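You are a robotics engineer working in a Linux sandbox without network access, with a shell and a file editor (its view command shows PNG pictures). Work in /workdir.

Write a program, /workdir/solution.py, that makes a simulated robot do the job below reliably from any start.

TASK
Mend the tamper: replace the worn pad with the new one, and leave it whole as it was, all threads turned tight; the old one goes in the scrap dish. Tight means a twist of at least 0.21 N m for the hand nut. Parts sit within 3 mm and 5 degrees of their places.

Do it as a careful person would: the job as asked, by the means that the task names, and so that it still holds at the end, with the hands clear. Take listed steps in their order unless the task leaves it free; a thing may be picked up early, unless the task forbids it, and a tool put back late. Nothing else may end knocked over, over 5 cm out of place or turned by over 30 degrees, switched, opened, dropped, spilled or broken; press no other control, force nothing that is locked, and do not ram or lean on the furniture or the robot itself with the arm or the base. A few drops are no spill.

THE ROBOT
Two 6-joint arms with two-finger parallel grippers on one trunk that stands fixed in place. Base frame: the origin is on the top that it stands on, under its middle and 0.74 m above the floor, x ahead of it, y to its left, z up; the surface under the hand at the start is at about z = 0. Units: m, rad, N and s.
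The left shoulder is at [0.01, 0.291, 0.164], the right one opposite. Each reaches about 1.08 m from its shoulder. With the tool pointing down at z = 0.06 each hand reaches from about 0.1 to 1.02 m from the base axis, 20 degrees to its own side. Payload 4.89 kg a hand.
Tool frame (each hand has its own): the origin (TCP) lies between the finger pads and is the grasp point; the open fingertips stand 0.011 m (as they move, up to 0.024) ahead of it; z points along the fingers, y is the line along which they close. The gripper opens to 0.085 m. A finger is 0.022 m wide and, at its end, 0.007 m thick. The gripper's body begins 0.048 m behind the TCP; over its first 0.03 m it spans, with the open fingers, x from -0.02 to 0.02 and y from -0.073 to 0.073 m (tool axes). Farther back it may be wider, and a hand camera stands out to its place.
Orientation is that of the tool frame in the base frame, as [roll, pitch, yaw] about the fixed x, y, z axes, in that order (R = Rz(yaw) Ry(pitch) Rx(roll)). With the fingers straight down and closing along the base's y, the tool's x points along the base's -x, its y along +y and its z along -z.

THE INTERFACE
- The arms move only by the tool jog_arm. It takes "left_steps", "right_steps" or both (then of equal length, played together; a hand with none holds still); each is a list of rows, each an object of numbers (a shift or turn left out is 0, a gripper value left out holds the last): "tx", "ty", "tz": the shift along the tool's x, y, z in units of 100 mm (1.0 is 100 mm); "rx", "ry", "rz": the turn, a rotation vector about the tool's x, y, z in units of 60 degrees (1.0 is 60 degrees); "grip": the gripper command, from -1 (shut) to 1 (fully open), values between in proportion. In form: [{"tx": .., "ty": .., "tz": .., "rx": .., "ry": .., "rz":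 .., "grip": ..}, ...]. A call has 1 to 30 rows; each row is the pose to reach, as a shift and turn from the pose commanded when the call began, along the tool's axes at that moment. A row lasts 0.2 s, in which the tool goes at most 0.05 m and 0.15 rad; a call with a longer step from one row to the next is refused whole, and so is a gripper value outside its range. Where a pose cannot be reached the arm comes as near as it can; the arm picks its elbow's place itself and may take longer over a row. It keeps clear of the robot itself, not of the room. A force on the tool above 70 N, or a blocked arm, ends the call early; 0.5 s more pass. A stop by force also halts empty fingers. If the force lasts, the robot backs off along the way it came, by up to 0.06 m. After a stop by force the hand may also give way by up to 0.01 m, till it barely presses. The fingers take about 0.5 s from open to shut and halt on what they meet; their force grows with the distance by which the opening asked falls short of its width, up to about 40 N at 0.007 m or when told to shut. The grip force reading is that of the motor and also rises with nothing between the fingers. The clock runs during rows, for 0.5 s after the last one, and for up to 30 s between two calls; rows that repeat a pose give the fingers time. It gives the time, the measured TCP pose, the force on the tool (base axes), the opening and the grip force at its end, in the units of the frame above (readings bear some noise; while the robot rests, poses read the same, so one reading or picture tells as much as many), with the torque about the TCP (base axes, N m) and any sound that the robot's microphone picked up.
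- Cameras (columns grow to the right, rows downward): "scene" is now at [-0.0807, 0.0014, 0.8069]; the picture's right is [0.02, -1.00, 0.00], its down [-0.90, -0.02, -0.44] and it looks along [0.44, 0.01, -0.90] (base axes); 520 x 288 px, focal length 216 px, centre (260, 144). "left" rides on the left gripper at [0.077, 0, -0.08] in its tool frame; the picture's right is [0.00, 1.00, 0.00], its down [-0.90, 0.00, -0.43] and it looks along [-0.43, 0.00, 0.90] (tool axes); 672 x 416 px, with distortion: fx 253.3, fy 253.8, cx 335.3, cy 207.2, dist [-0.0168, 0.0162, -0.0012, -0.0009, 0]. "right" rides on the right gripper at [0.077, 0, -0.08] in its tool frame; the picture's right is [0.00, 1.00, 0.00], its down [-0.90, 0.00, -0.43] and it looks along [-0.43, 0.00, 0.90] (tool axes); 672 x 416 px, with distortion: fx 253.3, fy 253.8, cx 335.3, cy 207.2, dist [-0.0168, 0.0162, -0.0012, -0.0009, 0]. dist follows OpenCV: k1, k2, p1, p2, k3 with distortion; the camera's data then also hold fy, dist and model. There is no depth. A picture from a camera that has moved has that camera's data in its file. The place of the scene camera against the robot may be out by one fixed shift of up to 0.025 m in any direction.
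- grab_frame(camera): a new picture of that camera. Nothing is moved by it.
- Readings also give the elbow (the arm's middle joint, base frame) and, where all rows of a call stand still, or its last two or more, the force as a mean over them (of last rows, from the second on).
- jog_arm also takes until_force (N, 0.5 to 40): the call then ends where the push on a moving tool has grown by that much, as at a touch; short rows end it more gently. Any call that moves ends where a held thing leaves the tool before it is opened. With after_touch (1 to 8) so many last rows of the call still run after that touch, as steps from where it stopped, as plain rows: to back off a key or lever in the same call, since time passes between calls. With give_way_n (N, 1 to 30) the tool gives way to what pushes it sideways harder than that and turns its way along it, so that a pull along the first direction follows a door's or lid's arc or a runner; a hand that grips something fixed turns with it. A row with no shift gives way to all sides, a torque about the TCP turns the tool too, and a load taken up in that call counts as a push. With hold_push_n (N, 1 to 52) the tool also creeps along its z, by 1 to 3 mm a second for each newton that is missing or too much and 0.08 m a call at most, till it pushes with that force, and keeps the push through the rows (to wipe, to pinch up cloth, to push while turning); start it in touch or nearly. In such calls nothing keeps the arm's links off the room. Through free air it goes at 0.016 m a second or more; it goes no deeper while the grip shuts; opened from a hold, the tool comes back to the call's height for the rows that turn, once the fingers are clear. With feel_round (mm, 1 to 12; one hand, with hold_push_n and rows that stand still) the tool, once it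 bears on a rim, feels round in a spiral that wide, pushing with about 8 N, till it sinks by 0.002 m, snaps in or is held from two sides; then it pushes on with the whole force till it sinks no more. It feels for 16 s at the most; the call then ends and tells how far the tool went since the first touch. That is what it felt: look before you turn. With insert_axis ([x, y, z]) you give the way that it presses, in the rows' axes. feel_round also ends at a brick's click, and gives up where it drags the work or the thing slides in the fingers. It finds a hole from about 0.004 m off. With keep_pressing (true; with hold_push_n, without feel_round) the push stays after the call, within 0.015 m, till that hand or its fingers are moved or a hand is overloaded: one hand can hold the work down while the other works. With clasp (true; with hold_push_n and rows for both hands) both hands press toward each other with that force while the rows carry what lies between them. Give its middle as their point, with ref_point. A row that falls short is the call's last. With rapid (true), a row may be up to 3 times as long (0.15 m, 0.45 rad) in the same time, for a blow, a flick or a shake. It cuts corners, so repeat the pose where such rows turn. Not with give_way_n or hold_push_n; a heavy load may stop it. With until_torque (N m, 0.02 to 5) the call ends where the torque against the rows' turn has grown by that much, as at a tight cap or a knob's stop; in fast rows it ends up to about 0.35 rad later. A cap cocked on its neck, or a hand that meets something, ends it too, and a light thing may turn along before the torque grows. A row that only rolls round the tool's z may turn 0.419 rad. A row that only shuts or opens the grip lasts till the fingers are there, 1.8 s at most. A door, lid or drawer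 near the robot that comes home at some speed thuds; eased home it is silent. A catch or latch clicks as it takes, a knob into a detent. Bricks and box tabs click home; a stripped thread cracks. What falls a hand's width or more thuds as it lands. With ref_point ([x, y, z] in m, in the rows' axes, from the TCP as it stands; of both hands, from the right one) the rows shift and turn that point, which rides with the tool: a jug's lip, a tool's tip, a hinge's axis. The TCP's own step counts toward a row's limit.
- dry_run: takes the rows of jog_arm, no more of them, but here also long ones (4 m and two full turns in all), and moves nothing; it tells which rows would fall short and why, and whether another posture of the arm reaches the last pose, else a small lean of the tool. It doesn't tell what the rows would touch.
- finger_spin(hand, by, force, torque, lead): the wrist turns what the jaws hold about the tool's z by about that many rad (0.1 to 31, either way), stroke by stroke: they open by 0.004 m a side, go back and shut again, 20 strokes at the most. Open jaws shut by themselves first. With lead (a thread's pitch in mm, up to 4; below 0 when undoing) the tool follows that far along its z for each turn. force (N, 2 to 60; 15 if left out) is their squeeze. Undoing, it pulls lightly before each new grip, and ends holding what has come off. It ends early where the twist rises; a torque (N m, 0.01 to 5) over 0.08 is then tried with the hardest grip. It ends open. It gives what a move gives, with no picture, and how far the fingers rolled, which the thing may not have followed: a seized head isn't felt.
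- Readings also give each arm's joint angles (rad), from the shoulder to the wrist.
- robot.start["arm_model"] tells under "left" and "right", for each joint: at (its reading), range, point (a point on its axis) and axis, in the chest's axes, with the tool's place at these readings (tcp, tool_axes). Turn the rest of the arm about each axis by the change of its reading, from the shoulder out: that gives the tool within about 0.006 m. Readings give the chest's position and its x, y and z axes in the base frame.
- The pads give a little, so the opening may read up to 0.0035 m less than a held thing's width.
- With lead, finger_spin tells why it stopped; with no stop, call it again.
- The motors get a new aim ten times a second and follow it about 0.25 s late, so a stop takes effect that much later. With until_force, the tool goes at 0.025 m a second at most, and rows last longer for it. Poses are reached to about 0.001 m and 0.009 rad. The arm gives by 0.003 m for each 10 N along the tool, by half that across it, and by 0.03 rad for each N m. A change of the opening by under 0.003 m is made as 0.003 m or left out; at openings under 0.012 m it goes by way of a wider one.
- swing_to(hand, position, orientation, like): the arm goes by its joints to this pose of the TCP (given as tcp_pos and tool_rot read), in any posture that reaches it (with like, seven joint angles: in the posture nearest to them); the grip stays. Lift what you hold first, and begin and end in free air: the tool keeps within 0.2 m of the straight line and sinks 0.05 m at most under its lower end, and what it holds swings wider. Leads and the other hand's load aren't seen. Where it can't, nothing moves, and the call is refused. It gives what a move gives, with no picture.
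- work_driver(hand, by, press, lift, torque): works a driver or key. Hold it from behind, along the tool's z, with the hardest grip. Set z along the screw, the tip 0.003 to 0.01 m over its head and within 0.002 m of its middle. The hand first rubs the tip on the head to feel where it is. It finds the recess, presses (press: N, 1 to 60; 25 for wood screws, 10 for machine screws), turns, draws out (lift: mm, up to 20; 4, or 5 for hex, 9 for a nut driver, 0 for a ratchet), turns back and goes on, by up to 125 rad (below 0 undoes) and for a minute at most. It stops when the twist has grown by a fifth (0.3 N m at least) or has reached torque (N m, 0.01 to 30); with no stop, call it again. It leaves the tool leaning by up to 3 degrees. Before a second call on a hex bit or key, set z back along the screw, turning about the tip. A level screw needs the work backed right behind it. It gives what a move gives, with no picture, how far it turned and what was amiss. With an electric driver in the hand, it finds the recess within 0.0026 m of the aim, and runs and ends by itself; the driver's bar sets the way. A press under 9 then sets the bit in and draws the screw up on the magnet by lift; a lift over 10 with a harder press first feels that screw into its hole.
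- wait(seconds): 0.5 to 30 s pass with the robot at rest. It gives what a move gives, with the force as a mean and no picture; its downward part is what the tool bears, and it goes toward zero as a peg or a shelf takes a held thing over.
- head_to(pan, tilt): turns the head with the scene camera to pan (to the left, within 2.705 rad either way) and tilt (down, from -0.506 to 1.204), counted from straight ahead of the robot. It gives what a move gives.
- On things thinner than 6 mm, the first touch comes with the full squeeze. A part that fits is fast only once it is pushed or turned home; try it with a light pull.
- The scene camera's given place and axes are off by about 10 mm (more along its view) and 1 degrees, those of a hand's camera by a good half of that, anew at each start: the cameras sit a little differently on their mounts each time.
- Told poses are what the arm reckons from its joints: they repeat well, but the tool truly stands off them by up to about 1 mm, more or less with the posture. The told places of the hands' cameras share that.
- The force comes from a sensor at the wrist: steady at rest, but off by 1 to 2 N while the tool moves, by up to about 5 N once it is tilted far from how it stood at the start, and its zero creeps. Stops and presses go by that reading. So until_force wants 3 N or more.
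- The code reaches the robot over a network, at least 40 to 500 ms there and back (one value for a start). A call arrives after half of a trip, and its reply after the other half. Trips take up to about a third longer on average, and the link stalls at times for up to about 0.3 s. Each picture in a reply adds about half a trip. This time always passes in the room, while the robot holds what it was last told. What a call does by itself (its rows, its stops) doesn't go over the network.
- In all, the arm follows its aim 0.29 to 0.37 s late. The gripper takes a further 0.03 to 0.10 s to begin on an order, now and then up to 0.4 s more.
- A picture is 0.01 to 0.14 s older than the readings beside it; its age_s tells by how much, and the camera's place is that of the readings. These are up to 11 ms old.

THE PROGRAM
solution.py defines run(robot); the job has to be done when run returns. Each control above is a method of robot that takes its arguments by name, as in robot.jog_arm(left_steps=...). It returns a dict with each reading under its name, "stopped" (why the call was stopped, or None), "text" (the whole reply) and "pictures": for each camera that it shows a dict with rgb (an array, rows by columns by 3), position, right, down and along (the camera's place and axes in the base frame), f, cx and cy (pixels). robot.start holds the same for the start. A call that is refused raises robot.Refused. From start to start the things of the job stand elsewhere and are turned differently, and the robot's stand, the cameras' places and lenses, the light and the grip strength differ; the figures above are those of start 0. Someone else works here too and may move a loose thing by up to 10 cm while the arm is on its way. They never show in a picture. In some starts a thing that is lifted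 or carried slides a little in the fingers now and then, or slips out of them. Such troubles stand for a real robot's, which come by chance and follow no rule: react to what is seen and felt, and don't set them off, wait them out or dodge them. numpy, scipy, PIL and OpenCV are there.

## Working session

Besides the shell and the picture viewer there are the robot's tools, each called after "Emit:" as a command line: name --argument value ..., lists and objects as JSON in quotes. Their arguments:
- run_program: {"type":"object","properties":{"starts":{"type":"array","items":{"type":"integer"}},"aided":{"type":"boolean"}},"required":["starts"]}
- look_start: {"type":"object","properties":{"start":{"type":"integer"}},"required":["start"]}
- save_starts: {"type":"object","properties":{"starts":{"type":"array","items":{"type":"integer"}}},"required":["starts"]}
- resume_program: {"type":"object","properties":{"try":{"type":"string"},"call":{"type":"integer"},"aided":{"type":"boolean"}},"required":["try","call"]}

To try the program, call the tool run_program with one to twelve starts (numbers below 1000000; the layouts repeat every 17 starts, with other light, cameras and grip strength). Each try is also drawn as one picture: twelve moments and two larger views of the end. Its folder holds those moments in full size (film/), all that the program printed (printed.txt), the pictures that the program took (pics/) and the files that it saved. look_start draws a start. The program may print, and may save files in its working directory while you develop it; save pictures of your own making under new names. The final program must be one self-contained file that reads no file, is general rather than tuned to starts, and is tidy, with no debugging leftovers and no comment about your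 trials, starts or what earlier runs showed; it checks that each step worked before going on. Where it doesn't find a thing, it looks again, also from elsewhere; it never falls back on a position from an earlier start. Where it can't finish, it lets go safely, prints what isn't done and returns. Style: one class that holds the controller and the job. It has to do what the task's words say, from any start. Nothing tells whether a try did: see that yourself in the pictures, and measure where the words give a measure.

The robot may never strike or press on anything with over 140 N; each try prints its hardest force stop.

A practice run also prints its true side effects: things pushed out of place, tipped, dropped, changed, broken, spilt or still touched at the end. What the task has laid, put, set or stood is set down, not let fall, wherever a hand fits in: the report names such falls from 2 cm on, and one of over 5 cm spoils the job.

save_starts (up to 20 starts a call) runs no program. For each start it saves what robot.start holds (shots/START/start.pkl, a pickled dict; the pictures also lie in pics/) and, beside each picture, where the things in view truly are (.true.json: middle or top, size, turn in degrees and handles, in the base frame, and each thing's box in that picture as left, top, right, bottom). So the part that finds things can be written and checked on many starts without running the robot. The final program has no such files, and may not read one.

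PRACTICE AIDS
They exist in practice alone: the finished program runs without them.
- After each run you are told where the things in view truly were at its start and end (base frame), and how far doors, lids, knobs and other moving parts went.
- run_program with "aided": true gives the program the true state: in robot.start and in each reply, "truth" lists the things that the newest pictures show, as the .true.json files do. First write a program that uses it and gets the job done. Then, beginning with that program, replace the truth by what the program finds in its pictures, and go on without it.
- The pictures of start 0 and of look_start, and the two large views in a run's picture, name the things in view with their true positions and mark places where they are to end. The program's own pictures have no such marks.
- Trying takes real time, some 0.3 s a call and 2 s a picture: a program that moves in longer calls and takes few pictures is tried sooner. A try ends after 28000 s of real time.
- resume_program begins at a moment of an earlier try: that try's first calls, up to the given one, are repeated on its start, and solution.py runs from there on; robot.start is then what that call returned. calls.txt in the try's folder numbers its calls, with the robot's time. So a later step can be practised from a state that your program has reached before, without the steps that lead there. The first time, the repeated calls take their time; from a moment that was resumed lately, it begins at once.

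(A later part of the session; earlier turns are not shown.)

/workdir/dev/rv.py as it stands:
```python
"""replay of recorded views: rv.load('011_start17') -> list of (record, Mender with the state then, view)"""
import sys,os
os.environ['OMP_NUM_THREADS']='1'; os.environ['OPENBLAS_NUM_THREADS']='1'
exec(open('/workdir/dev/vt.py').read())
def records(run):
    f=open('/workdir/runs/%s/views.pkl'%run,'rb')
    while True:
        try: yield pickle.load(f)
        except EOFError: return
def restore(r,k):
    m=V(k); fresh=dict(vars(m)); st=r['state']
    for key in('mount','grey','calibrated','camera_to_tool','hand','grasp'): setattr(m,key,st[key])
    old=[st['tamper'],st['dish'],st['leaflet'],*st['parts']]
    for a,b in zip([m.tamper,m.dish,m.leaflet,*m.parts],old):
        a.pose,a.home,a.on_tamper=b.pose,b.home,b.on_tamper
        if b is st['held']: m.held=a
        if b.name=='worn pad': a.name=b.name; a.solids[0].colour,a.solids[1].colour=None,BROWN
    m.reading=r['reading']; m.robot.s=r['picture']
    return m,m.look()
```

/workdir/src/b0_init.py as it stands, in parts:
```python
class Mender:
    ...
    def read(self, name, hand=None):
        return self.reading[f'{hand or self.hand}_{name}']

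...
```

View /workdir/v/m.png

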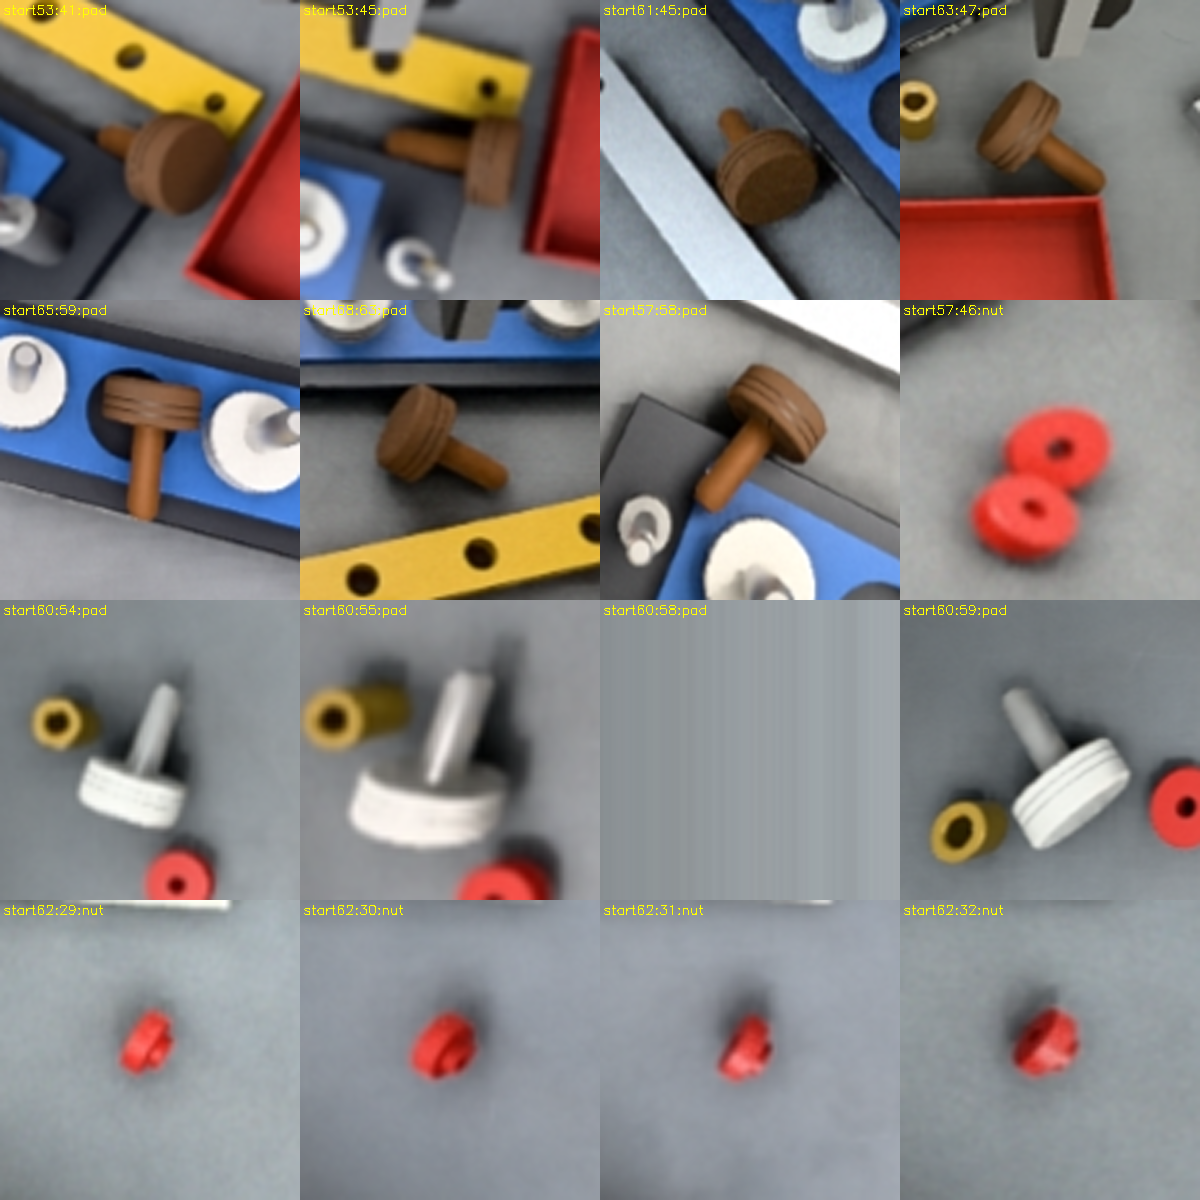

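```bash
cd /workdir; echo == 62; awk '/DROP/{f=1} f' runs/016_start62/log.txt | grep -E "recognise|!!|find.*->|refine|set_gap\(0\)" | head -24 | cut -c1-170; echo == 65; awk '$1>636 && $1<712' runs/016_start65/log.txt | grep -v in_reach | cut -c1-200; grep -n "stopped" runs/016_start{65,59,70}/raw.txt | grep -v until_ | cut -c1-420
```

```text
== 62
 221.2     !! approach(<generator object Mender) RuntimeError('the hand nut slipped out of the fingers')
 229.7   refine(hand nut, [view]) -> 0 <0.4023 -0.0728 0.0000 h162.4 t0.0>
 235.7    recognise(hand nut, [view view]) -> False <0.4023 -0.0728 0.0000 h162.4 t0.0>
 276.4    recognise(hand nut, [view view]) -> False <0.4023 -0.0728 0.0000 h162.4 t0.0>
 313.5    recognise(hand nut, [view view]) -> False <0.4023 -0.0728 0.0000 h162.4 t0.0>
 346.1    recognise(hand nut, [view view]) -> False <0.4023 -0.0728 0.0000 h162.4 t0.0>
 382.2    recognise(hand nut, [view view]) -> False <0.4023 -0.0728 0.0000 h162.4 t0.0>
 418.9    recognise(hand nut, [view view]) -> False <0.4023 -0.0728 0.0000 h162.4 t0.0>
 451.8    recognise(hand nut, [view view]) -> False <0.4023 -0.0728 0.0000 h162.4 t0.0>
 451.8   find(hand nut, []) -> None <0.3099 0.2386 0.1100 h-112.3 t0.0>
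 489.7   refine(tamper, [view]) -> 0.5076 <0.2608 0.1132 0.0000 h-112.1 t0.0>
 491.2   refine(tamper, [view view], 0.002) -> 0.4701 <0.2606 0.1133 0.0000 h-112.1 t0.0>
 497.0  set_gap(0) -> None left <0.3113 0.2384 0.1359 h-171.9 t0.3> F [-0.8, 2.0, 0.9] T 0.05 g 0.0075
 497.0  !! bring(hand nut, None) RuntimeError('the fingers did not close on the hand nut')
 505.2   refine(hand nut, [view]) -> 0.007962 <0.3113 0.2384 0.1100 h-112.1 t0.0>
 511.5    recognise(hand nut, [view view]) -> False <0.3113 0.2384 0.1100 h-112.1 t0.0>
 543.8    recognise(hand nut, [view view]) -> False <0.3113 0.2384 0.1100 h-112.1 t0.0>
 574.0    recognise(hand nut, [view view]) -> False <0.3113 0.2384 0.1100 h-112.1 t0.0>
 607.5    recognise(hand nut, [view view]) -> False <0.3113 0.2384 0.1100 h-112.1 t0.0>
 640.8    recognise(hand nut, [view view]) -> False <0.3113 0.2384 0.1100 h-112.1 t0.0>
 677.6    recognise(hand nut, [view view]) -> False <0.3113 0.2384 0.1100 h-112.1 t0.0>
 710.0    recognise(hand nut, [view view]) -> True <0.1922 0.0083 0.0662 h-180.0 t17.4>
 710.0   find(hand nut, []) -> None <0.1922 0.0083 0.0662 h-180.0 t17.4>
 744.8   refine(hand nut, [view]) -> 0.007998 <0.1922 0.0083 0.0662 h-180.0 t17.4>
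== 65
 636.8    .. -> [<0.3200 0.0000 0.3800 h-0.0 t25.8>] right <0.3208 0.0001 0.3809 h-0.3 t26.2> F [1.0, -0.6, -0.1] T 0.01 g 0.032
 636.8    LOOK 47 call 310 pad d(-29.4 41.7 -13.5) y0.0 t106; leaflet d(-2.4 -2.6 0.0) y0.3 t0
 636.8    recognise(worn pad, [view view]) -> True <0.5226 0.3340 0.0020 h-0.0 t0.0>
 636.8   find(worn pad, []) -> None <0.5226 0.3340 0.0020 h-0.0 t0.0>
 636.8   approach(<generator object Mender)
 636.8   .. -> None right <0.3208 0.0001 0.3809 h-0.3 t26.2> F [1.0, -0.6, -0.1] T 0.01 g 0.032
 636.8   find(worn pad)
 636.8    approach(<generator object Mender)
 636.8     park()
 674.8    .. -> [<0.5226 0.4140 0.2600 h30.0 t0.0>] left <0.5234 0.4128 0.2592 h30.2 t0.3> F [0.9, 0.2, -0.1] T 0.03 g 0.0852
 674.8    LOOK 48 call 314 pad d(-29.4 41.7 -13.5) y0.0 t106; leaflet d(-2.4 -2.6 0.0) y0.3 t0
 674.8    approach(<generator object Mender)
 677.4    .. -> [<0.5226 0.2540 0.2600 h0.0 t0.0>] left <0.5226 0.2539 0.2590 h-0.2 t0.7> F [1.0, 0.2, -0.6] T 0.03 g 0.0852
 677.4    LOOK 49 call 317 pad d(-29.4 41.7 -13.5) y0.0 t106; leaflet d(-2.4 -2.6 0.0) y0.3 t0
 677.4    recognise(worn pad, [view view]) -> True <0.5667 0.1780 0.0396 h-85.7 t12.0>
 677.4   find(worn pad) -> None <0.5667 0.1780 0.0396 h-85.7 t12.0>
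 677.4   approach(<generator object Mender)
 677.4   .. -> None left <0.5226 0.2539 0.2590 h-0.2 t0.7> F [1.0, 0.2, -0.6] T 0.03 g 0.0852
 677.4   find(worn pad)
 677.4    approach(<generator object Mender)
 707.6    .. -> [<0.6465 0.1840 0.2600 h90.0 t0.0>] left <0.6461 0.1823 0.2601 h89.8 t0.1> F [1.0, -0.4, 0.0] T 0.02 g 0.0852
 707.6    LOOK 50 call 321 pad d(-29.4 41.7 -13.5) y0.0 t106; leaflet d(-2.4 -2.6 0.0) y0.3 t0
 707.6    approach(<generator object Mender)
 710.0    .. -> [<0.4869 0.1721 0.2600 h90.0 t0.0>] left <0.4863 0.1726 0.2617 h89.9 t0.3> F [2.4, 0.3, 3.6] T 0.06 g 0.0852
 710.0    LOOK 51 call 324 pad d(-29.4 41.7 -13.5) y0.0 t106; leaflet d(-104.4 -16.6 23.0) y3.3 t19
 710.0    recognise(worn pad, [view view]) -> False <0.5667 0.1780 0.0396 h-85.7 t12.0>
 710.0    approach(<generator object Mender)
runs/016_start59/raw.txt:471:471 956.0 jog_arm right 3 {} {'hold_push_n': 10, 'feel_round': 4, 'insert_axis': [0.001999998666666933, -0.00040734558424889984, 0.9999979170352844]} [0.3899, 0.1283, 0.0913] [3.136, 0.016, -2.84] [-0.6, 0.4, 0.1] [0.03, -0.09, -0.01] 0.0221 38.6 stopped in row 3 (right hand): it sank and bears again, or is held from two sides; the commanded pose is now the measured one time_s: 956.0 | le
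runs/016_start59/raw.txt:550:550 1102.7 jog_arm right 3 {} {'hold_push_n': 10, 'feel_round': 4, 'insert_axis': [0.003999989333341866, 0.001592640175280484, 0.9999907317483522]} [0.1408, 0.0498, 0.1356] [3.138, 0.007, 0.59] [-1.7, -0.1, 1.3] [0.03, -0.16, -0.01] 0.0292 33.4 stopped in row 3 (right hand): it sank and bears again, or is held from two sides; the commanded pose is now the measured one time_s: 1102.7 | lef
runs/016_start59/raw.txt:552:552 1107.4 jog_arm right 9 {'rz': 3.084, 'tz': 0.006}  [0.1387, 0.0423, 0.1366] [-3.124, -0.019, -2.642] [2.1, -11.5, 0.4] [-0.19, -0.15, 0.04] 0.0292 34.7 stopped in row 9 (right hand): the held thing left the tool; the commanded pose is now the measured one 
```

```bash
cd /workdir; cat > /tmp/a.py <<'EOF'
exec(open('/workdir/dev/rv.py').read())
R=list(records('016_start62')); r=R[30]
for t in r['truth']:
    if t.get('tilt',0)>5: print(t)
R=list(records('016_start63')); r=R[47]
for t in r['truth']:
    if t.get('tilt',0)>5: print(t)
R=list(records('016_start66')); print([ (i,len(r['truth'] or [])) for i,r in enumerate(R)][::6])
EOF
python3 /tmp/a.py; echo == 70; awk '/DROP spacer/{f=1} f' runs/016_start70/log.txt | grep -v in_reach | head -50 | cut -c1-190; grep -n "70 N\|force on the tool" runs/016_start70/raw.txt | grep -v until_force | cut -c1-400
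```

```text
{'name': 'hand nut', 'centre': [0.392, -0.005, 0.015], 'size': [0.03, 0.03, 0.017], 'yaw': 148.0, 'tilt': 90, 'foot_top_z': [0.0, 0.03]}
{'name': 'worn pad', 'centre': [0.269, 0.085, 0.016], 'size': [0.044, 0.044, 0.061], 'yaw': -59.0, 'tilt': 111, 'foot_top_z': [-0.024, 0.056]}
[(0, 13), (6, 14), (12, 13), (18, 15), (24, 13), (30, 0), (36, 0), (42, 13), (48, 0), (54, 0), (60, 0), (66, 0), (72, 0), (78, 0), (84, 0), (90, 0), (96, 0), (102, 0), (108, 0)]
== 70
 482.8     DROP spacer row 2 of 10
 486.0     !! approach(<generator object Mender) RuntimeError('the spacer slipped out of the fingers')
 486.0 recover()
 487.1  set_gap(0.04) -> None left <0.3070 0.2648 0.0863 h44.1 t0.4> F [0.2, -0.5, 0.2] T -0.02 g 0.0399
 491.4  rise(0.0837, 0.01, until_force=30) -> False left <0.3071 0.2657 0.1703 h44.1 t0.3> F [-0.8, 0.0, -0.6] T -0.02 g 0.0399
 491.4 CALL 286
 491.4 bring(spacer, None)
 491.4  reach_for(spacer, None)
 491.4   approach(<generator object Mender)
 492.8   .. -> [<0.3064 0.2644 0.2400 h44.2 t0.0> <0.3064 0.2644 0.0277 h44.2 t0.0>] left <0.3067 0.2646 0.2403 h44.1 t0.3> F [-0.7, 0.5, -0.8] T -0.02 g 0.0399
 493.7   set_gap(0.04) -> None left <0.3068 0.2646 0.2402 h44.1 t0.4> F [-0.8, 0.3, -0.8] T -0.01 g 0.0399
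 493.7   LOOK 46 call 290 spacer d(13.6 -35.4 0.0) y0.0 t0
 493.7   refine(spacer, [view]) -> 0 <0.3064 0.2644 0.0000 h-135.9 t0.0>
 493.7   find(spacer, [])
 493.7    approach(<generator object Mender)
 495.4    .. -> [<0.3621 0.2069 0.2600 h60.0 t0.0>] left <0.3623 0.2066 0.2604 h60.1 t0.7> F [-0.4, 0.3, -0.9] T 0.0 g 0.0399
 495.4    LOOK 47 call 293 spacer d(13.6 -35.4 0.0) y0.0 t0
 495.4    approach(<generator object Mender)
 495.4     park()
 504.2    .. -> [<0.2508 0.3218 0.2600 h90.0 t0.0>] right <0.2502 0.3219 0.2592 h90.2 t0.1> F [0.6, -0.5, 0.4] T 0.01 g 0.0479
 504.2    LOOK 48 call 297 spacer d(13.6 -35.4 0.0) y0.0 t0
 504.2    recognise(spacer, [view view]) -> False <0.3064 0.2644 0.0000 h-135.9 t0.0>
 504.2    approach(<generator object Mender)
 504.2     park()
 529.6    .. -> [<0.4200 0.2000 0.3800 h-0.0 t25.8>] left <0.4218 0.2010 0.3800 h-0.2 t25.8> F [-1.5, 0.5, -0.1] T -0.02 g 0.0399
 529.6    LOOK 49 call 301 spacer d(13.6 -35.4 0.0) y0.0 t0
 529.6    recognise(spacer, [view view]) -> True <0.3189 0.2292 0.0000 h-0.0 t0.0>
 529.6   find(spacer, []) -> None <0.3189 0.2292 0.0000 h-0.0 t0.0>
 529.6   approach(<generator object Mender)
 539.3   .. -> [<0.3189 0.2292 0.2400 h-105.8 t0.0> <0.3189 0.2292 0.0277 h-105.8 t0.0>] left <0.3192 0.2278 0.2399 h-106.0 t0.1> F [-0.3, 0.0, -0.4] T -0.01 g 0.0399
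 540.2   set_gap(0.04) -> None left <0.3195 0.2277 0.2389 h-105.9 t0.1> F [-0.3, -0.1, 0.3] T 0.0 g 0.0399
 540.2   LOOK 50 call 305 
 540.2   refine(spacer, [view]) -> 0.6973 <0.3198 0.2285 0.0000 h-0.0 t0.0>
 542.0   move(<0.3198 0.2285 0.0877 h-105.8 t0.0>) -> False left <0.3194 0.2284 0.0885 h-105.9 t0.1> F [-1.5, 0.8, -0.3] T 0.0 g 0.0399
 542.0   LOOK 51 call 307 
 542.0   refine(spacer, [view view], 0.002) -> 0.7385 <0.3199 0.2283 0.0000 h-0.0 t0.0>
 543.3   settle(<0.3199 0.2283 0.0877 h-105.8 t0.0>) -> None left <0.3204 0.2283 0.0875 h-105.9 t0.1> F [-0.8, 0.3, -1.0] T -0.01 g 0.0399
 546.5   rise(-0.0598, 0.01, until_force=8) -> True left <0.3203 0.2283 0.0346 h-106.1 t0.6> F [-0.1, -0.5, 1.2] T -0.02 g 0.0399
 546.5   !! reach_for(spacer, None) RuntimeError('the fingers met something on their way to the spacer')
 546.5 recover()
 547.4  set_gap(0.04) -> None left <0.3202 0.2283 0.0347 h-106.1 t0.5> F [-0.2, 0.4, -0.2] T -0.01 g 0.0399
 553.6  rise(0.1353, 0.01, until_force=30) -> False left <0.3198 0.2283 0.1700 h-106.1 t0.4> F [-1.3, 0.2, -1.9] T -0.03 g 0.0399
 553.6 CALL 311
 553.6 bring(spacer, None)
 553.6  reach_for(spacer, None)
 553.6   approach(<generator object Mender)
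 555.1   .. -> [<0.3199 0.2283 0.2400 h-105.8 t0.0> <0.3199 0.2283 0.0277 h-105.8 t0.0>] left <0.3195 0.2283 0.2402 h-106.1 t0.5> F [0.0, 0.2, -1.6] T -0.03 g 0.0399
 556.0   set_gap(0.04) -> None left <0.3196 0.2283 0.2401 h-106.1 t0.5> F [-0.2, 0.1, -1.2] T -0.03 g 0.0399
 556.0   LOOK 52 call 315 
 556.0   refine(spacer, [view]) -> 0.6958 <0.3196 0.2283 0.0000 h-0.0 t0.0>
```

```bash
cd /workdir; wc -l src/*.py; ls dev runs | head -100
```

```text
  344 src/a_head.py
   78 src/b0_init.py
  179 src/b_vision.py
  167 src/c_plan.py
  104 src/d_move.py
  386 src/e_job.py
 1258 total
dev:
base.py
build.py
butter.py
cal.pkl
cal_cache.py
crop.py
dims.py
drops.py
ed.py
layouts.pkl
layouts.py
mock.py
mont.py
rv.py
t1.py
t10.py
t11.py
t12.py
t13.py
t14.py
t15.py
t2.py
t3.py
t4.py
t5.py
t6.py
t7.py
t8.py
t9.py
tail.py
tq.py
trace.py
vis0.py
vt.py
xtq.py

runs:
002_start1
003_start0
004_start0
005_start0
005_start1
005_start2
006_start0
007_start0
008_start0
009_start1
009_start10
009_start12
009_start13
009_start15
009_start2
009_start3
009_start5
009_start6
009_start7
009_start8
009_start9
010_start12
010_start3
010_start7
011_start17
011_start18
011_start20
011_start22
011_start23
011_start24
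011_start25
011_start26
011_start27
011_start29
011_start30
011_start32
012_start34
012_start36
012_start37
012_start38
012_start40
012_start42
012_start43
012_start45
012_start46
012_start48
012_start49
012_start50
013_start36
013_start43
013_start45
014_start43
014_start49
014_start50
014_start51
014_start52
014_start54
014_start55
014_start56
014_start58
014_start61
014_start64
```

```bash
cd /workdir; cat src/a_head.py src/b0_init.py
```

```text
"""Mend the tamper: take it apart, swap the worn pad for the new one, and build it up again.

Every thing is modelled by a few boxes and cylinders. The models are fitted to the outlines in the
hand cameras' pictures, and the arm's ways are planned round them. Poses are 4 x 4 matrices in the
base frame; units are m, rad, N and N m.
"""
from functools import cache
from itertools import chain, islice, pairwise, product
from types import SimpleNamespace as Record

import cv2
import numpy as np
from numpy.linalg import inv, norm
from scipy.linalg import eigvalsh
from scipy.optimize import least_squares
from scipy.spatial.distance import cdist
from scipy.spatial.transform import Rotation

PI = np.pi
UP = np.array([0.0, 0.0, 1.0])
SIDE = {'left': 1, 'right': -1}
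X, Y, Z, ROLL, PITCH, YAW = range(6)

# Mixes of red, green and blue in which a thing stands out from the grey table.
RED = np.array([0.5, -1.0, 0.5])
YELLOW = np.array([0.0, 1.0, -1.0])
BLUE = np.array([-0.6, 0.0, 0.6])
BROWN = np.array([0.8, 0.0, -0.8])
LIGHT = np.array([0.33, 0.33, 0.33])
PAPER = np.array([0.5, 0.5, -0.5])

# The table, seen from above, as cells.
CELL = 0.004
PLAN = np.stack(np.meshgrid(np.arange(-0.1, 0.86, CELL), np.arange(-0.6, 0.72, CELL), indexing='ij'), -1)

STUDS = (-0.135, 0.135)
SEATS = (-0.084, -0.028, 0.028, 0.084)
STUD_TOP = 0.118
DISH_FLOOR = 0.004
THREAD_LENGTH = 0.008
LEAD = 0.00125 / (2 * PI)  # how far a nut goes for each radian
SNUG, TIGHT = 0.22, 0.4  # twists that end a stroke on a nut
FIRM = 0.3  # the twist that a nut must be found to bear; 0.21 would do

PINCH = 0.0127  # how far ahead of the TCP the fingers bear on a part
PLAY = 0.018  # how much wider than a part the fingers open
SLIDE = 0.009  # how far a part may have slid down in the fingers
ROLL_LIMIT = 2.95
LEANS = (0.0, 0.3, 0.55, 0.8, -0.4, 1.15)
TURNS = np.arange(-6, 6) * PI / 6
LOOK_HEIGHT = 0.24
STATIONS = ((0.42, 0.2), (0.42, -0.2), (0.32, 0.0), (0.52, 0.4), (0.52, -0.4), (0.58, 0.0))
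PERCHES = (0.006, 0.02, 0.04, 0.06, 0.08, 0.1)  # heights at which a fallen part is looked for
TRIES = 8


def frame(x=0.0, y=0.0, z=0.0, roll=0.0, pitch=0.0, yaw=0.0):
    pose = np.eye(4)
    pose[:3, :3] = Rotation.from_euler('xyz', [roll, pitch, yaw]).as_matrix()
    pose[:3, 3] = x, y, z
    return pose


def carry(pose, points):
    """Points given in a pose's own frame, in the frame that the pose (or each of many) is given in."""
    return points @ np.swapaxes(pose[..., :3, :3], -1, -2) + pose[..., None, :3, 3]


def tool_pose(x, y, z, heading, lean=0.0):
    """Fingers down, the camera toward heading; a lean lifts the camera's side."""
    return frame(x, y, z, PI, -lean, heading)


def raised(pose, by=0.0, to=-np.inf):
    return frame(z=max(by, to - pose[2, 3])) @ pose


def heading_of(pose):
    return np.arctan2(-pose[0, 1], pose[1, 1])


def box(length, width, bottom, top, colour=None, at=np.eye(4), filled=True):
    """A box. With a colour, its outline is looked for; if it is not filled, it is only an outline."""
    half = np.array([length, width, top - bottom]) / 2
    return Record(pose=at @ frame(z=(bottom + top) / 2), half=half, round=False, colour=colour, filled=filled,
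                  corners=half * list(product((-1, 1), repeat=3)))


def drum(diameter, bottom, top, colour=None, at=np.eye(4), filled=True):
    solid = box(diameter, diameter, bottom, top, colour, at, filled)
    solid.round = True
    solid.corners = solid.half * [(np.cos(a), np.sin(a), end) for a in np.arange(48) * PI / 24 for end in (-1, 1)]
    return solid


def holes(diameter, height, colour, places=(0.0,)):
    return [drum(diameter, height, height, -colour, frame(x), filled=False) for x in places]


def thing(name, solids, tilts=(0.0,), round=False, width=None, pinch=None, good_fit=0.43):
    """A model. It may lie at about any of its tilts; a part is gripped across its width at the height pinch."""
    return Record(name=name, solids=solids, tilts=tilts, round=round, width=width, pinch=pinch,
                  good_fit=good_fit, pose=None, home=None, on_tamper=None)


def plate_model():
    solids = [box(0.319, 0.0897, 0, 0.015, -LIGHT), box(0.2356, 0.0642, 0.015, 0.022, BLUE)]
    for x in STUDS:
        solids += [drum(0.02, 0.015, 0.052, at=frame(x)), drum(0.009, 0.052, STUD_TOP, at=frame(x))]
    return thing('tamper', solids, good_fit=0.28)


def nut_model():
    solids = [drum(0.0297, 0.0067, 0.017, RED), drum(0.016, 0, 0.0067), *holes(0.0078, 0.017, RED)]
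    return thing('hand nut', solids, (0.0, 0.77, PI / 2, PI), True, 0.03, 0.0133)


def spacer_model():
    solids = [drum(0.022, 0, 0.024, YELLOW), *holes(0.011, 0.024, LIGHT)]
    return thing('spacer', solids, (0.0, 0.6, PI / 2), True, 0.022, 0.015)


def pad_model(name, colour):
    solids = [drum(0.0435, 0.0186, 0.0187, colour, filled=False), drum(0.044, 0, 0.0187), drum(0.014, 0.0187, 0.061)]
    return thing(name, solids, (0.0, 0.4, PI / 2), True, 0.014, 0.042)


def top_bar_model():
    solids = [box(0.304, 0.03, 0.0139, 0.014, LIGHT, filled=False), box(0.304, 0.03, 0, 0.014),
              *holes(0.0104, 0.014, LIGHT, STUDS)]
    return thing('top bar', solids, width=0.03, pinch=0.0133)


def guide_bar_model():
    solids = [box(0.304, 0.03, 0, 0.012, YELLOW), *holes(0.0092, 0.012, YELLOW, STUDS),
              *holes(0.015, 0.012, YELLOW, SEATS)]
    return thing('guide bar', solids, width=0.03, pinch=0.0128)


def dish_model():
    solids = [box(0.139, 0.1095, 0, 0.026, RED, filled=False), box(0.139, 0.1095, 0, DISH_FLOOR)]
    for side in (-1, 1):
        solids += [box(0.004, 0.1095, 0, 0.026, at=frame(x=side * 0.0675)),
                   box(0.139, 0.004, 0, 0.026, at=frame(y=side * 0.0528))]
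    return thing('scrap dish', solids)


def leaflet_model():
    return thing('leaflet', [box(0.42, 0.002, 0, 0.305, PAPER, frame(y=-0.096, roll=-0.518)),
                             box(0.42, 0.002, 0, 0.268, at=frame(y=0.096, roll=0.152)),
                             box(0.42, 0.19, 0, 0.001)], good_fit=0.28)


def robot_model(shoulders):
    solids = [drum(0.11, 0, 0.12), box(0.2, 0.08, 0.05, 0.8, at=frame(-0.07))]
    for x, y, z in shoulders:
        solids += [drum(0.16, 0, 0.1, at=frame(x, y)), drum(0.13, 0.1, z + 0.08, at=frame(x, y))]
    return thing('robot', solids)


def upright(item):
    return item.pose[2, 2] > 0.95


def on_end(item):
    """Whether a thing is round and has its axis plumb, so that its heading does not matter."""
    return item.round and abs(item.pose[2, 2]) > 0.95


def askew(part):
    """Whether a part lies any other way than in its place on the tamper or upright on the table."""
    return part.on_tamper is None and (part.pose[2, 3] > 0.001 or part.pose[2, 2] < 0.9999)


def lowest(item, pose):
    return min(carry(pose @ solid.pose, solid.corners)[:, 2].min() for solid in item.solids)


def resting(item, tilt, height=0.0):
    """The pose in which a thing, tilted so far, rests at this height above the origin."""
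    tilted = frame(pitch=tilt)
    return frame(-(tilted @ item.solids[0].pose)[0, 3], z=height - lowest(item, tilted)) @ tilted


def distance(points, things):
    """How far each point is from the nearest of the things, 0.15 m at most; below 0 inside of one."""
    flat = points.reshape(-1, 3)
    low, high = flat.min(0), flat.max(0)
    nearest = np.full(len(flat), 0.15)
    for item in things:
        for solid in item.solids:
            pose = item.pose @ solid.pose
            middle = pose[:3, 3]
            if not solid.filled or norm(middle - middle.clip(low, high)) > norm(solid.half) + 0.15:
                continue
            x, y, z = np.abs(pose[:3, :3].T @ (flat - middle).T)
            if solid.round:
                out = np.array([np.hypot(x, y) - solid.half[0], z - solid.half[2]])
            else:
                out = np.array([x, y, z]) - solid.half[:, None]
            nearest = np.minimum(nearest, norm(out.clip(0), axis=0) + out.max(0).clip(None, 0))
    return nearest.reshape(points.shape[:-1])


def hidden(points, eye, things):
    """Whether one of the things stands between each point and the eye."""
    result = np.zeros(len(points), bool)
    for item in things:
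        for solid in item.solids:
            if not solid.filled:
                continue
            half = solid.half - 0.0004
            back = inv(item.pose @ solid.pose)
            start = carry(back, points)
            way = carry(back, eye[None]) - start + 1e-12
            enter, leave = np.sort([(-half - start) / way, (half - start) / way], 0)
            if solid.round:
                square = (way[:, :2] ** 2).sum(1)
                nearest = -(way * start)[:, :2].sum(1) / square
                chord = np.sqrt((nearest ** 2 - ((start[:, :2] ** 2).sum(1) - half[0] ** 2) / square).clip(0))
                enter[:, 0], leave[:, 0] = nearest - chord, nearest + chord
            result |= enter.max(1).clip(0) < leave.min(1).clip(None, 1)
    return result


def gripper_balls(gap):
    """The gripper with its camera as balls (x, y, z, radius) in the tool frame."""
    tip = 0.024 - 0.013 * (gap / 0.085) ** 2.2
    balls = [(0, 0, z, 0.04) for z in (-0.095, -0.135, -0.175)] + [(0.078, 0, -0.1, 0.032), (0.05, 0, -0.125, 0.03)]
    for side in (-1, 1):
        balls += [(x, side * (gap / 2 + 0.004), tip - z, 0.0055)
                  for x in (-0.0065, 0, 0.0065) for z in np.arange(0.0045, 0.04, 0.007)]
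        balls += [(0, side * (gap / 2 + 0.016), tip - 0.046, 0.017), (0, side * (gap / 3 + 0.026), tip - 0.068, 0.021),
                  (0, side * 0.036, -0.08, 0.024)]
    return np.array(balls)


def load_balls(part):
    """A part as balls (x, y, z, radius) in its own frame."""
    balls = []
    for solid in part.solids:
        radius = solid.half[1]
        ends = np.diag(solid.half - radius)[solid.half.argmax()]
        if solid.filled:
            for share in np.linspace(-1, 1, 1 + int(np.ceil(2 * norm(ends) / radius))):
                balls.append([*solid.pose[:3, 3] + share * ends, radius])
    return np.array(balls)


def plausible(item, pose, others):
    """Whether a thing can lie in a pose: outside of the others, and borne by one of them or by the table."""
    middle = carry(pose, item.solids[0].pose[None, :3, 3])
    balls = load_balls(item)
    nearest = (distance(carry(pose, balls[:, :3]), others) - balls[:, 3]).min()
    foot = lowest(item, pose)
    return distance(middle, others)[0] > 0.004 and foot > -0.005 and (foot < 0.005 or nearest < 0.012)


def camera_of(view):
    return view.told @ view.mount


def project(view, points, remount=np.eye(4)):
    """The pixels at which a view shows points; remount is a trial change of the camera's seat."""
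    local = carry(inv(camera_of(view) @ remount), points)
    depth = np.where(local[..., 2] > 0.005, local[..., 2], np.nan)
    x, y = local[..., 0] / depth, local[..., 1] / depth
    k1, k2, p1, p2, k3 = view.dist
    r2 = x * x + y * y
    radial = 1 + r2 * (k1 + r2 * (k2 + r2 * k3))
    bent = np.stack([x * radial + 2 * p1 * x * y + p2 * (r2 + 2 * x * x),
                     y * radial + 2 * p2 * x * y + p1 * (r2 + 2 * y * y)], -1)
    return bent * view.focal + view.centre


def colours_at(view, pixels):
    """The colours at a table of pixels; not a number outside of the picture."""
    where = np.nan_to_num(pixels, nan=-9).clip(-9, 9999).astype(np.float32)
    return cv2.remap(view.rgb, where, None, cv2.INTER_LINEAR, borderValue=(np.nan,) * 3)


def from_above(view, height):
    """The view as a plan of the table, true for all that lies at this height."""
    return colours_at(view, project(view, np.dstack([PLAN, np.full(PLAN.shape[:2], height)])))


def walk_round(corners, flat, count):
    """Evenly spread points on the outline that corners have when they are seen at the places flat.

    Also gives, for each point, one just ahead of it.
    """
    hull = cv2.convexHull(flat.astype(np.float32), returnPoints=False).ravel()
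    hull = np.append(hull, hull[0])
    run = np.append(0, norm(np.diff(np.arctan(flat[hull]), axis=0), axis=1).cumsum())
    count = count or int(np.clip(run[-1] / 0.008, 16, 160))
    stations = (np.arange(count) + 0.5) * run[-1] / count
    return [np.stack([np.interp(stations + lead, run, axis) for axis in corners[hull].T], -1)
            for lead in (0, run[-1] * 1e-4)]


def outward(points, ahead):
    step = ahead[:, :2] - points[:, :2]
    return step[:, ::-1] * (1, -1) / norm(step, axis=1, keepdims=True)


def find_edges(view, colour, pixels, normals, reach):
    """How far along each normal the colour falls off most steeply; not a number where it does not."""
    steps = np.arange(-reach - 1, reach + 1.01, 0.25)
    profile = colours_at(view, pixels[:, None] + steps[:, None] * normals[:, None]) @ colour
    fall = np.nan_to_num(profile[:, :-6] - profile[:, 6:])
    fall = (fall[:, :-2] + fall[:, 1:-1] + fall[:, 2:]) / 3
    best = fall.argmax(1)
    inner = best.clip(1, fall.shape[1] - 2)
    before, peak, after = (fall[np.arange(len(fall)), inner + shift] for shift in (-1, 0, 1))
    offset = steps[inner + 4] + 0.125 * (before - after) / np.minimum(before - 2 * peak + after, -1e-9)
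    return np.where((best == inner) & (peak > 0.06), offset, np.nan)


def likely_poses(things, view, turns):
    """Shifts and turns on the table that lay the things' outlines on colour steps in the view, best first."""
    plan_at = cache(lambda centimetres: from_above(view, centimetres / 100))
    score = np.zeros((len(turns), *PLAN.shape[:2]), np.float32)
    for item in things:
        for solid in item.solids:
            if solid.colour is None or solid.half[2] == 0:
                continue
            corners = carry(item.pose @ solid.pose, solid.corners)
            points, ahead = walk_round(corners, corners[:, :2], 12 if solid.round else 28)
            probes = points[:, None, :2] + outward(points, ahead)[:, None] * [[-0.005], [0.006]]
            for point, probe in zip(points, probes):
                low, high = corners[:, 2].min(), corners[:, 2].max()
                if high - low > 0.1:
                    low = high = point[2]
                inside, foot, top = (plan_at(round(z * 100)) @ solid.colour.astype(np.float32)
                                     for z in ((low + high) / 2, low, high))
                outside = np.fmin(foot, top)
                for sheet, turn in zip(score, turns):
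                    near, far = np.rint(-probe @ frame(yaw=turn)[:2, :2].T / CELL).astype(int)
                    sheet += np.fmax(np.roll(inside, near, (0, 1)) - np.roll(outside, far, (0, 1)), 0).clip(0, 0.2)
    best = cv2.GaussianBlur(score.max(0), (3, 3), 0.6)
    for _ in range(30):
        cell = np.unravel_index(best.argmax(), best.shape)
        best[norm(PLAN - PLAN[cell], axis=-1) < 0.03] = 0
        yield frame(*PLAN[cell], yaw=turns[score[:, cell[0], cell[1]].argmax()])


class Mender:
    """The controller and the job. A step that goes wrong raises RuntimeError and is tried again."""

    def __init__(self, robot):
        self.robot = robot
        self.reading = start = robot.start
        self.hand = 'left'  # the hand at work; the other one is parked
        self.held = None
        self.grasp = None  # the held part's pose in the tool frame
        self.view = None  # the newest one
        self.setback = None  # what went wrong last, till the hand has got clear of it
        self.failures = 0  # in the step at hand
        self.chance = np.random.default_rng(0)
        self.grey = {}
        self.mount = {hand: np.eye(4) for hand in SIDE}  # how each camera sits off its told place
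        self.calibrated = set()
        self.camera_to_tool = {hand: inv(self.camera_pose(start['pictures'][hand])) @ self.tool(hand) for hand in SIDE}
        self.shoulder = {hand: np.add(start['chest position'], start['arm_model'][hand]['point'][0]) for hand in SIDE}
        self.parking = {hand: tool_pose(0.5, 0.2 * side, 0.8, PI, -1.0) for hand, side in SIDE.items()}
        self.bare = None
        self.reserved = {}

        self.body = robot_model(self.shoulder.values())
        self.body.pose = np.eye(4)
        self.tamper, self.dish, self.leaflet = plate_model(), dish_model(), leaflet_model()
        self.new_pad = pad_model('new pad', LIGHT)
        self.pads = [self.mounted(pad_model('pad', LIGHT), x, 0.015) for x in SEATS]
        self.guide_bar = self.mounted(guide_bar_model(), 0, 0.052)
        self.spacers = [self.mounted(spacer_model(), x, 0.064) for x in STUDS]
        self.top_bar = self.mounted(top_bar_model(), 0, 0.088)
        self.nuts = [self.mounted(nut_model(), x, 0.102) for x in STUDS]
        self.parts = [self.new_pad, *self.pads, self.guide_bar, *self.spacers, self.top_bar, *self.nuts]

    # What is where

    @staticmethod
    def mounted(part, x, z):
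        part.home = part.on_tamper = frame(x, 0, z)
        return part

    def known(self):
        return [item for item in (self.body, self.tamper, self.dish, self.leaflet, *self.parts) if item.pose is not None]

    def put(self, item, pose):
        """Note where a thing is. The parts on the tamper go where the tamper goes."""
        item.pose = pose
        for part in self.parts:
            if part.on_tamper is not None:
                part.pose = None if self.tamper.pose is None else self.tamper.pose @ part.on_tamper

    def seat(self, part, on_tamper):
        part.on_tamper = on_tamper
        self.put(self.tamper, self.tamper.pose)

    def dropped_in(self, part):
        """Where on the tamper a part comes to rest that is let go above its place."""
        return raised(part.home, THREAD_LENGTH if part.name == 'hand nut' else 0)

    def lose(self):
        """Note that the held part has fallen: into its place if it was on its way in or out, else on the table."""
        part, self.held = self.held, None
        low = part.pose[2, 3] < STUD_TOP + 0.005
        part.pose = frame(*part.pose[:2, 3], yaw=heading_of(part.pose))
        if low and part.home is not None and norm((self.tamper.pose @ part.home - part.pose)[:2, 3]) < 0.005:
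            self.seat(part, self.dropped_in(part))
        return RuntimeError(f'the {part.name} slipped out of the fingers')

    def hands(self):
        """The hands that may take over."""
        return [self.hand] if self.held else list(SIDE)

    def read(self, name, hand=None):
        return self.reading[f'{hand or self.hand}_{name}']

    def tool(self, hand=None):
        return frame(*self.read('tcp_pos', hand), *self.read('tool_rot', hand))
```

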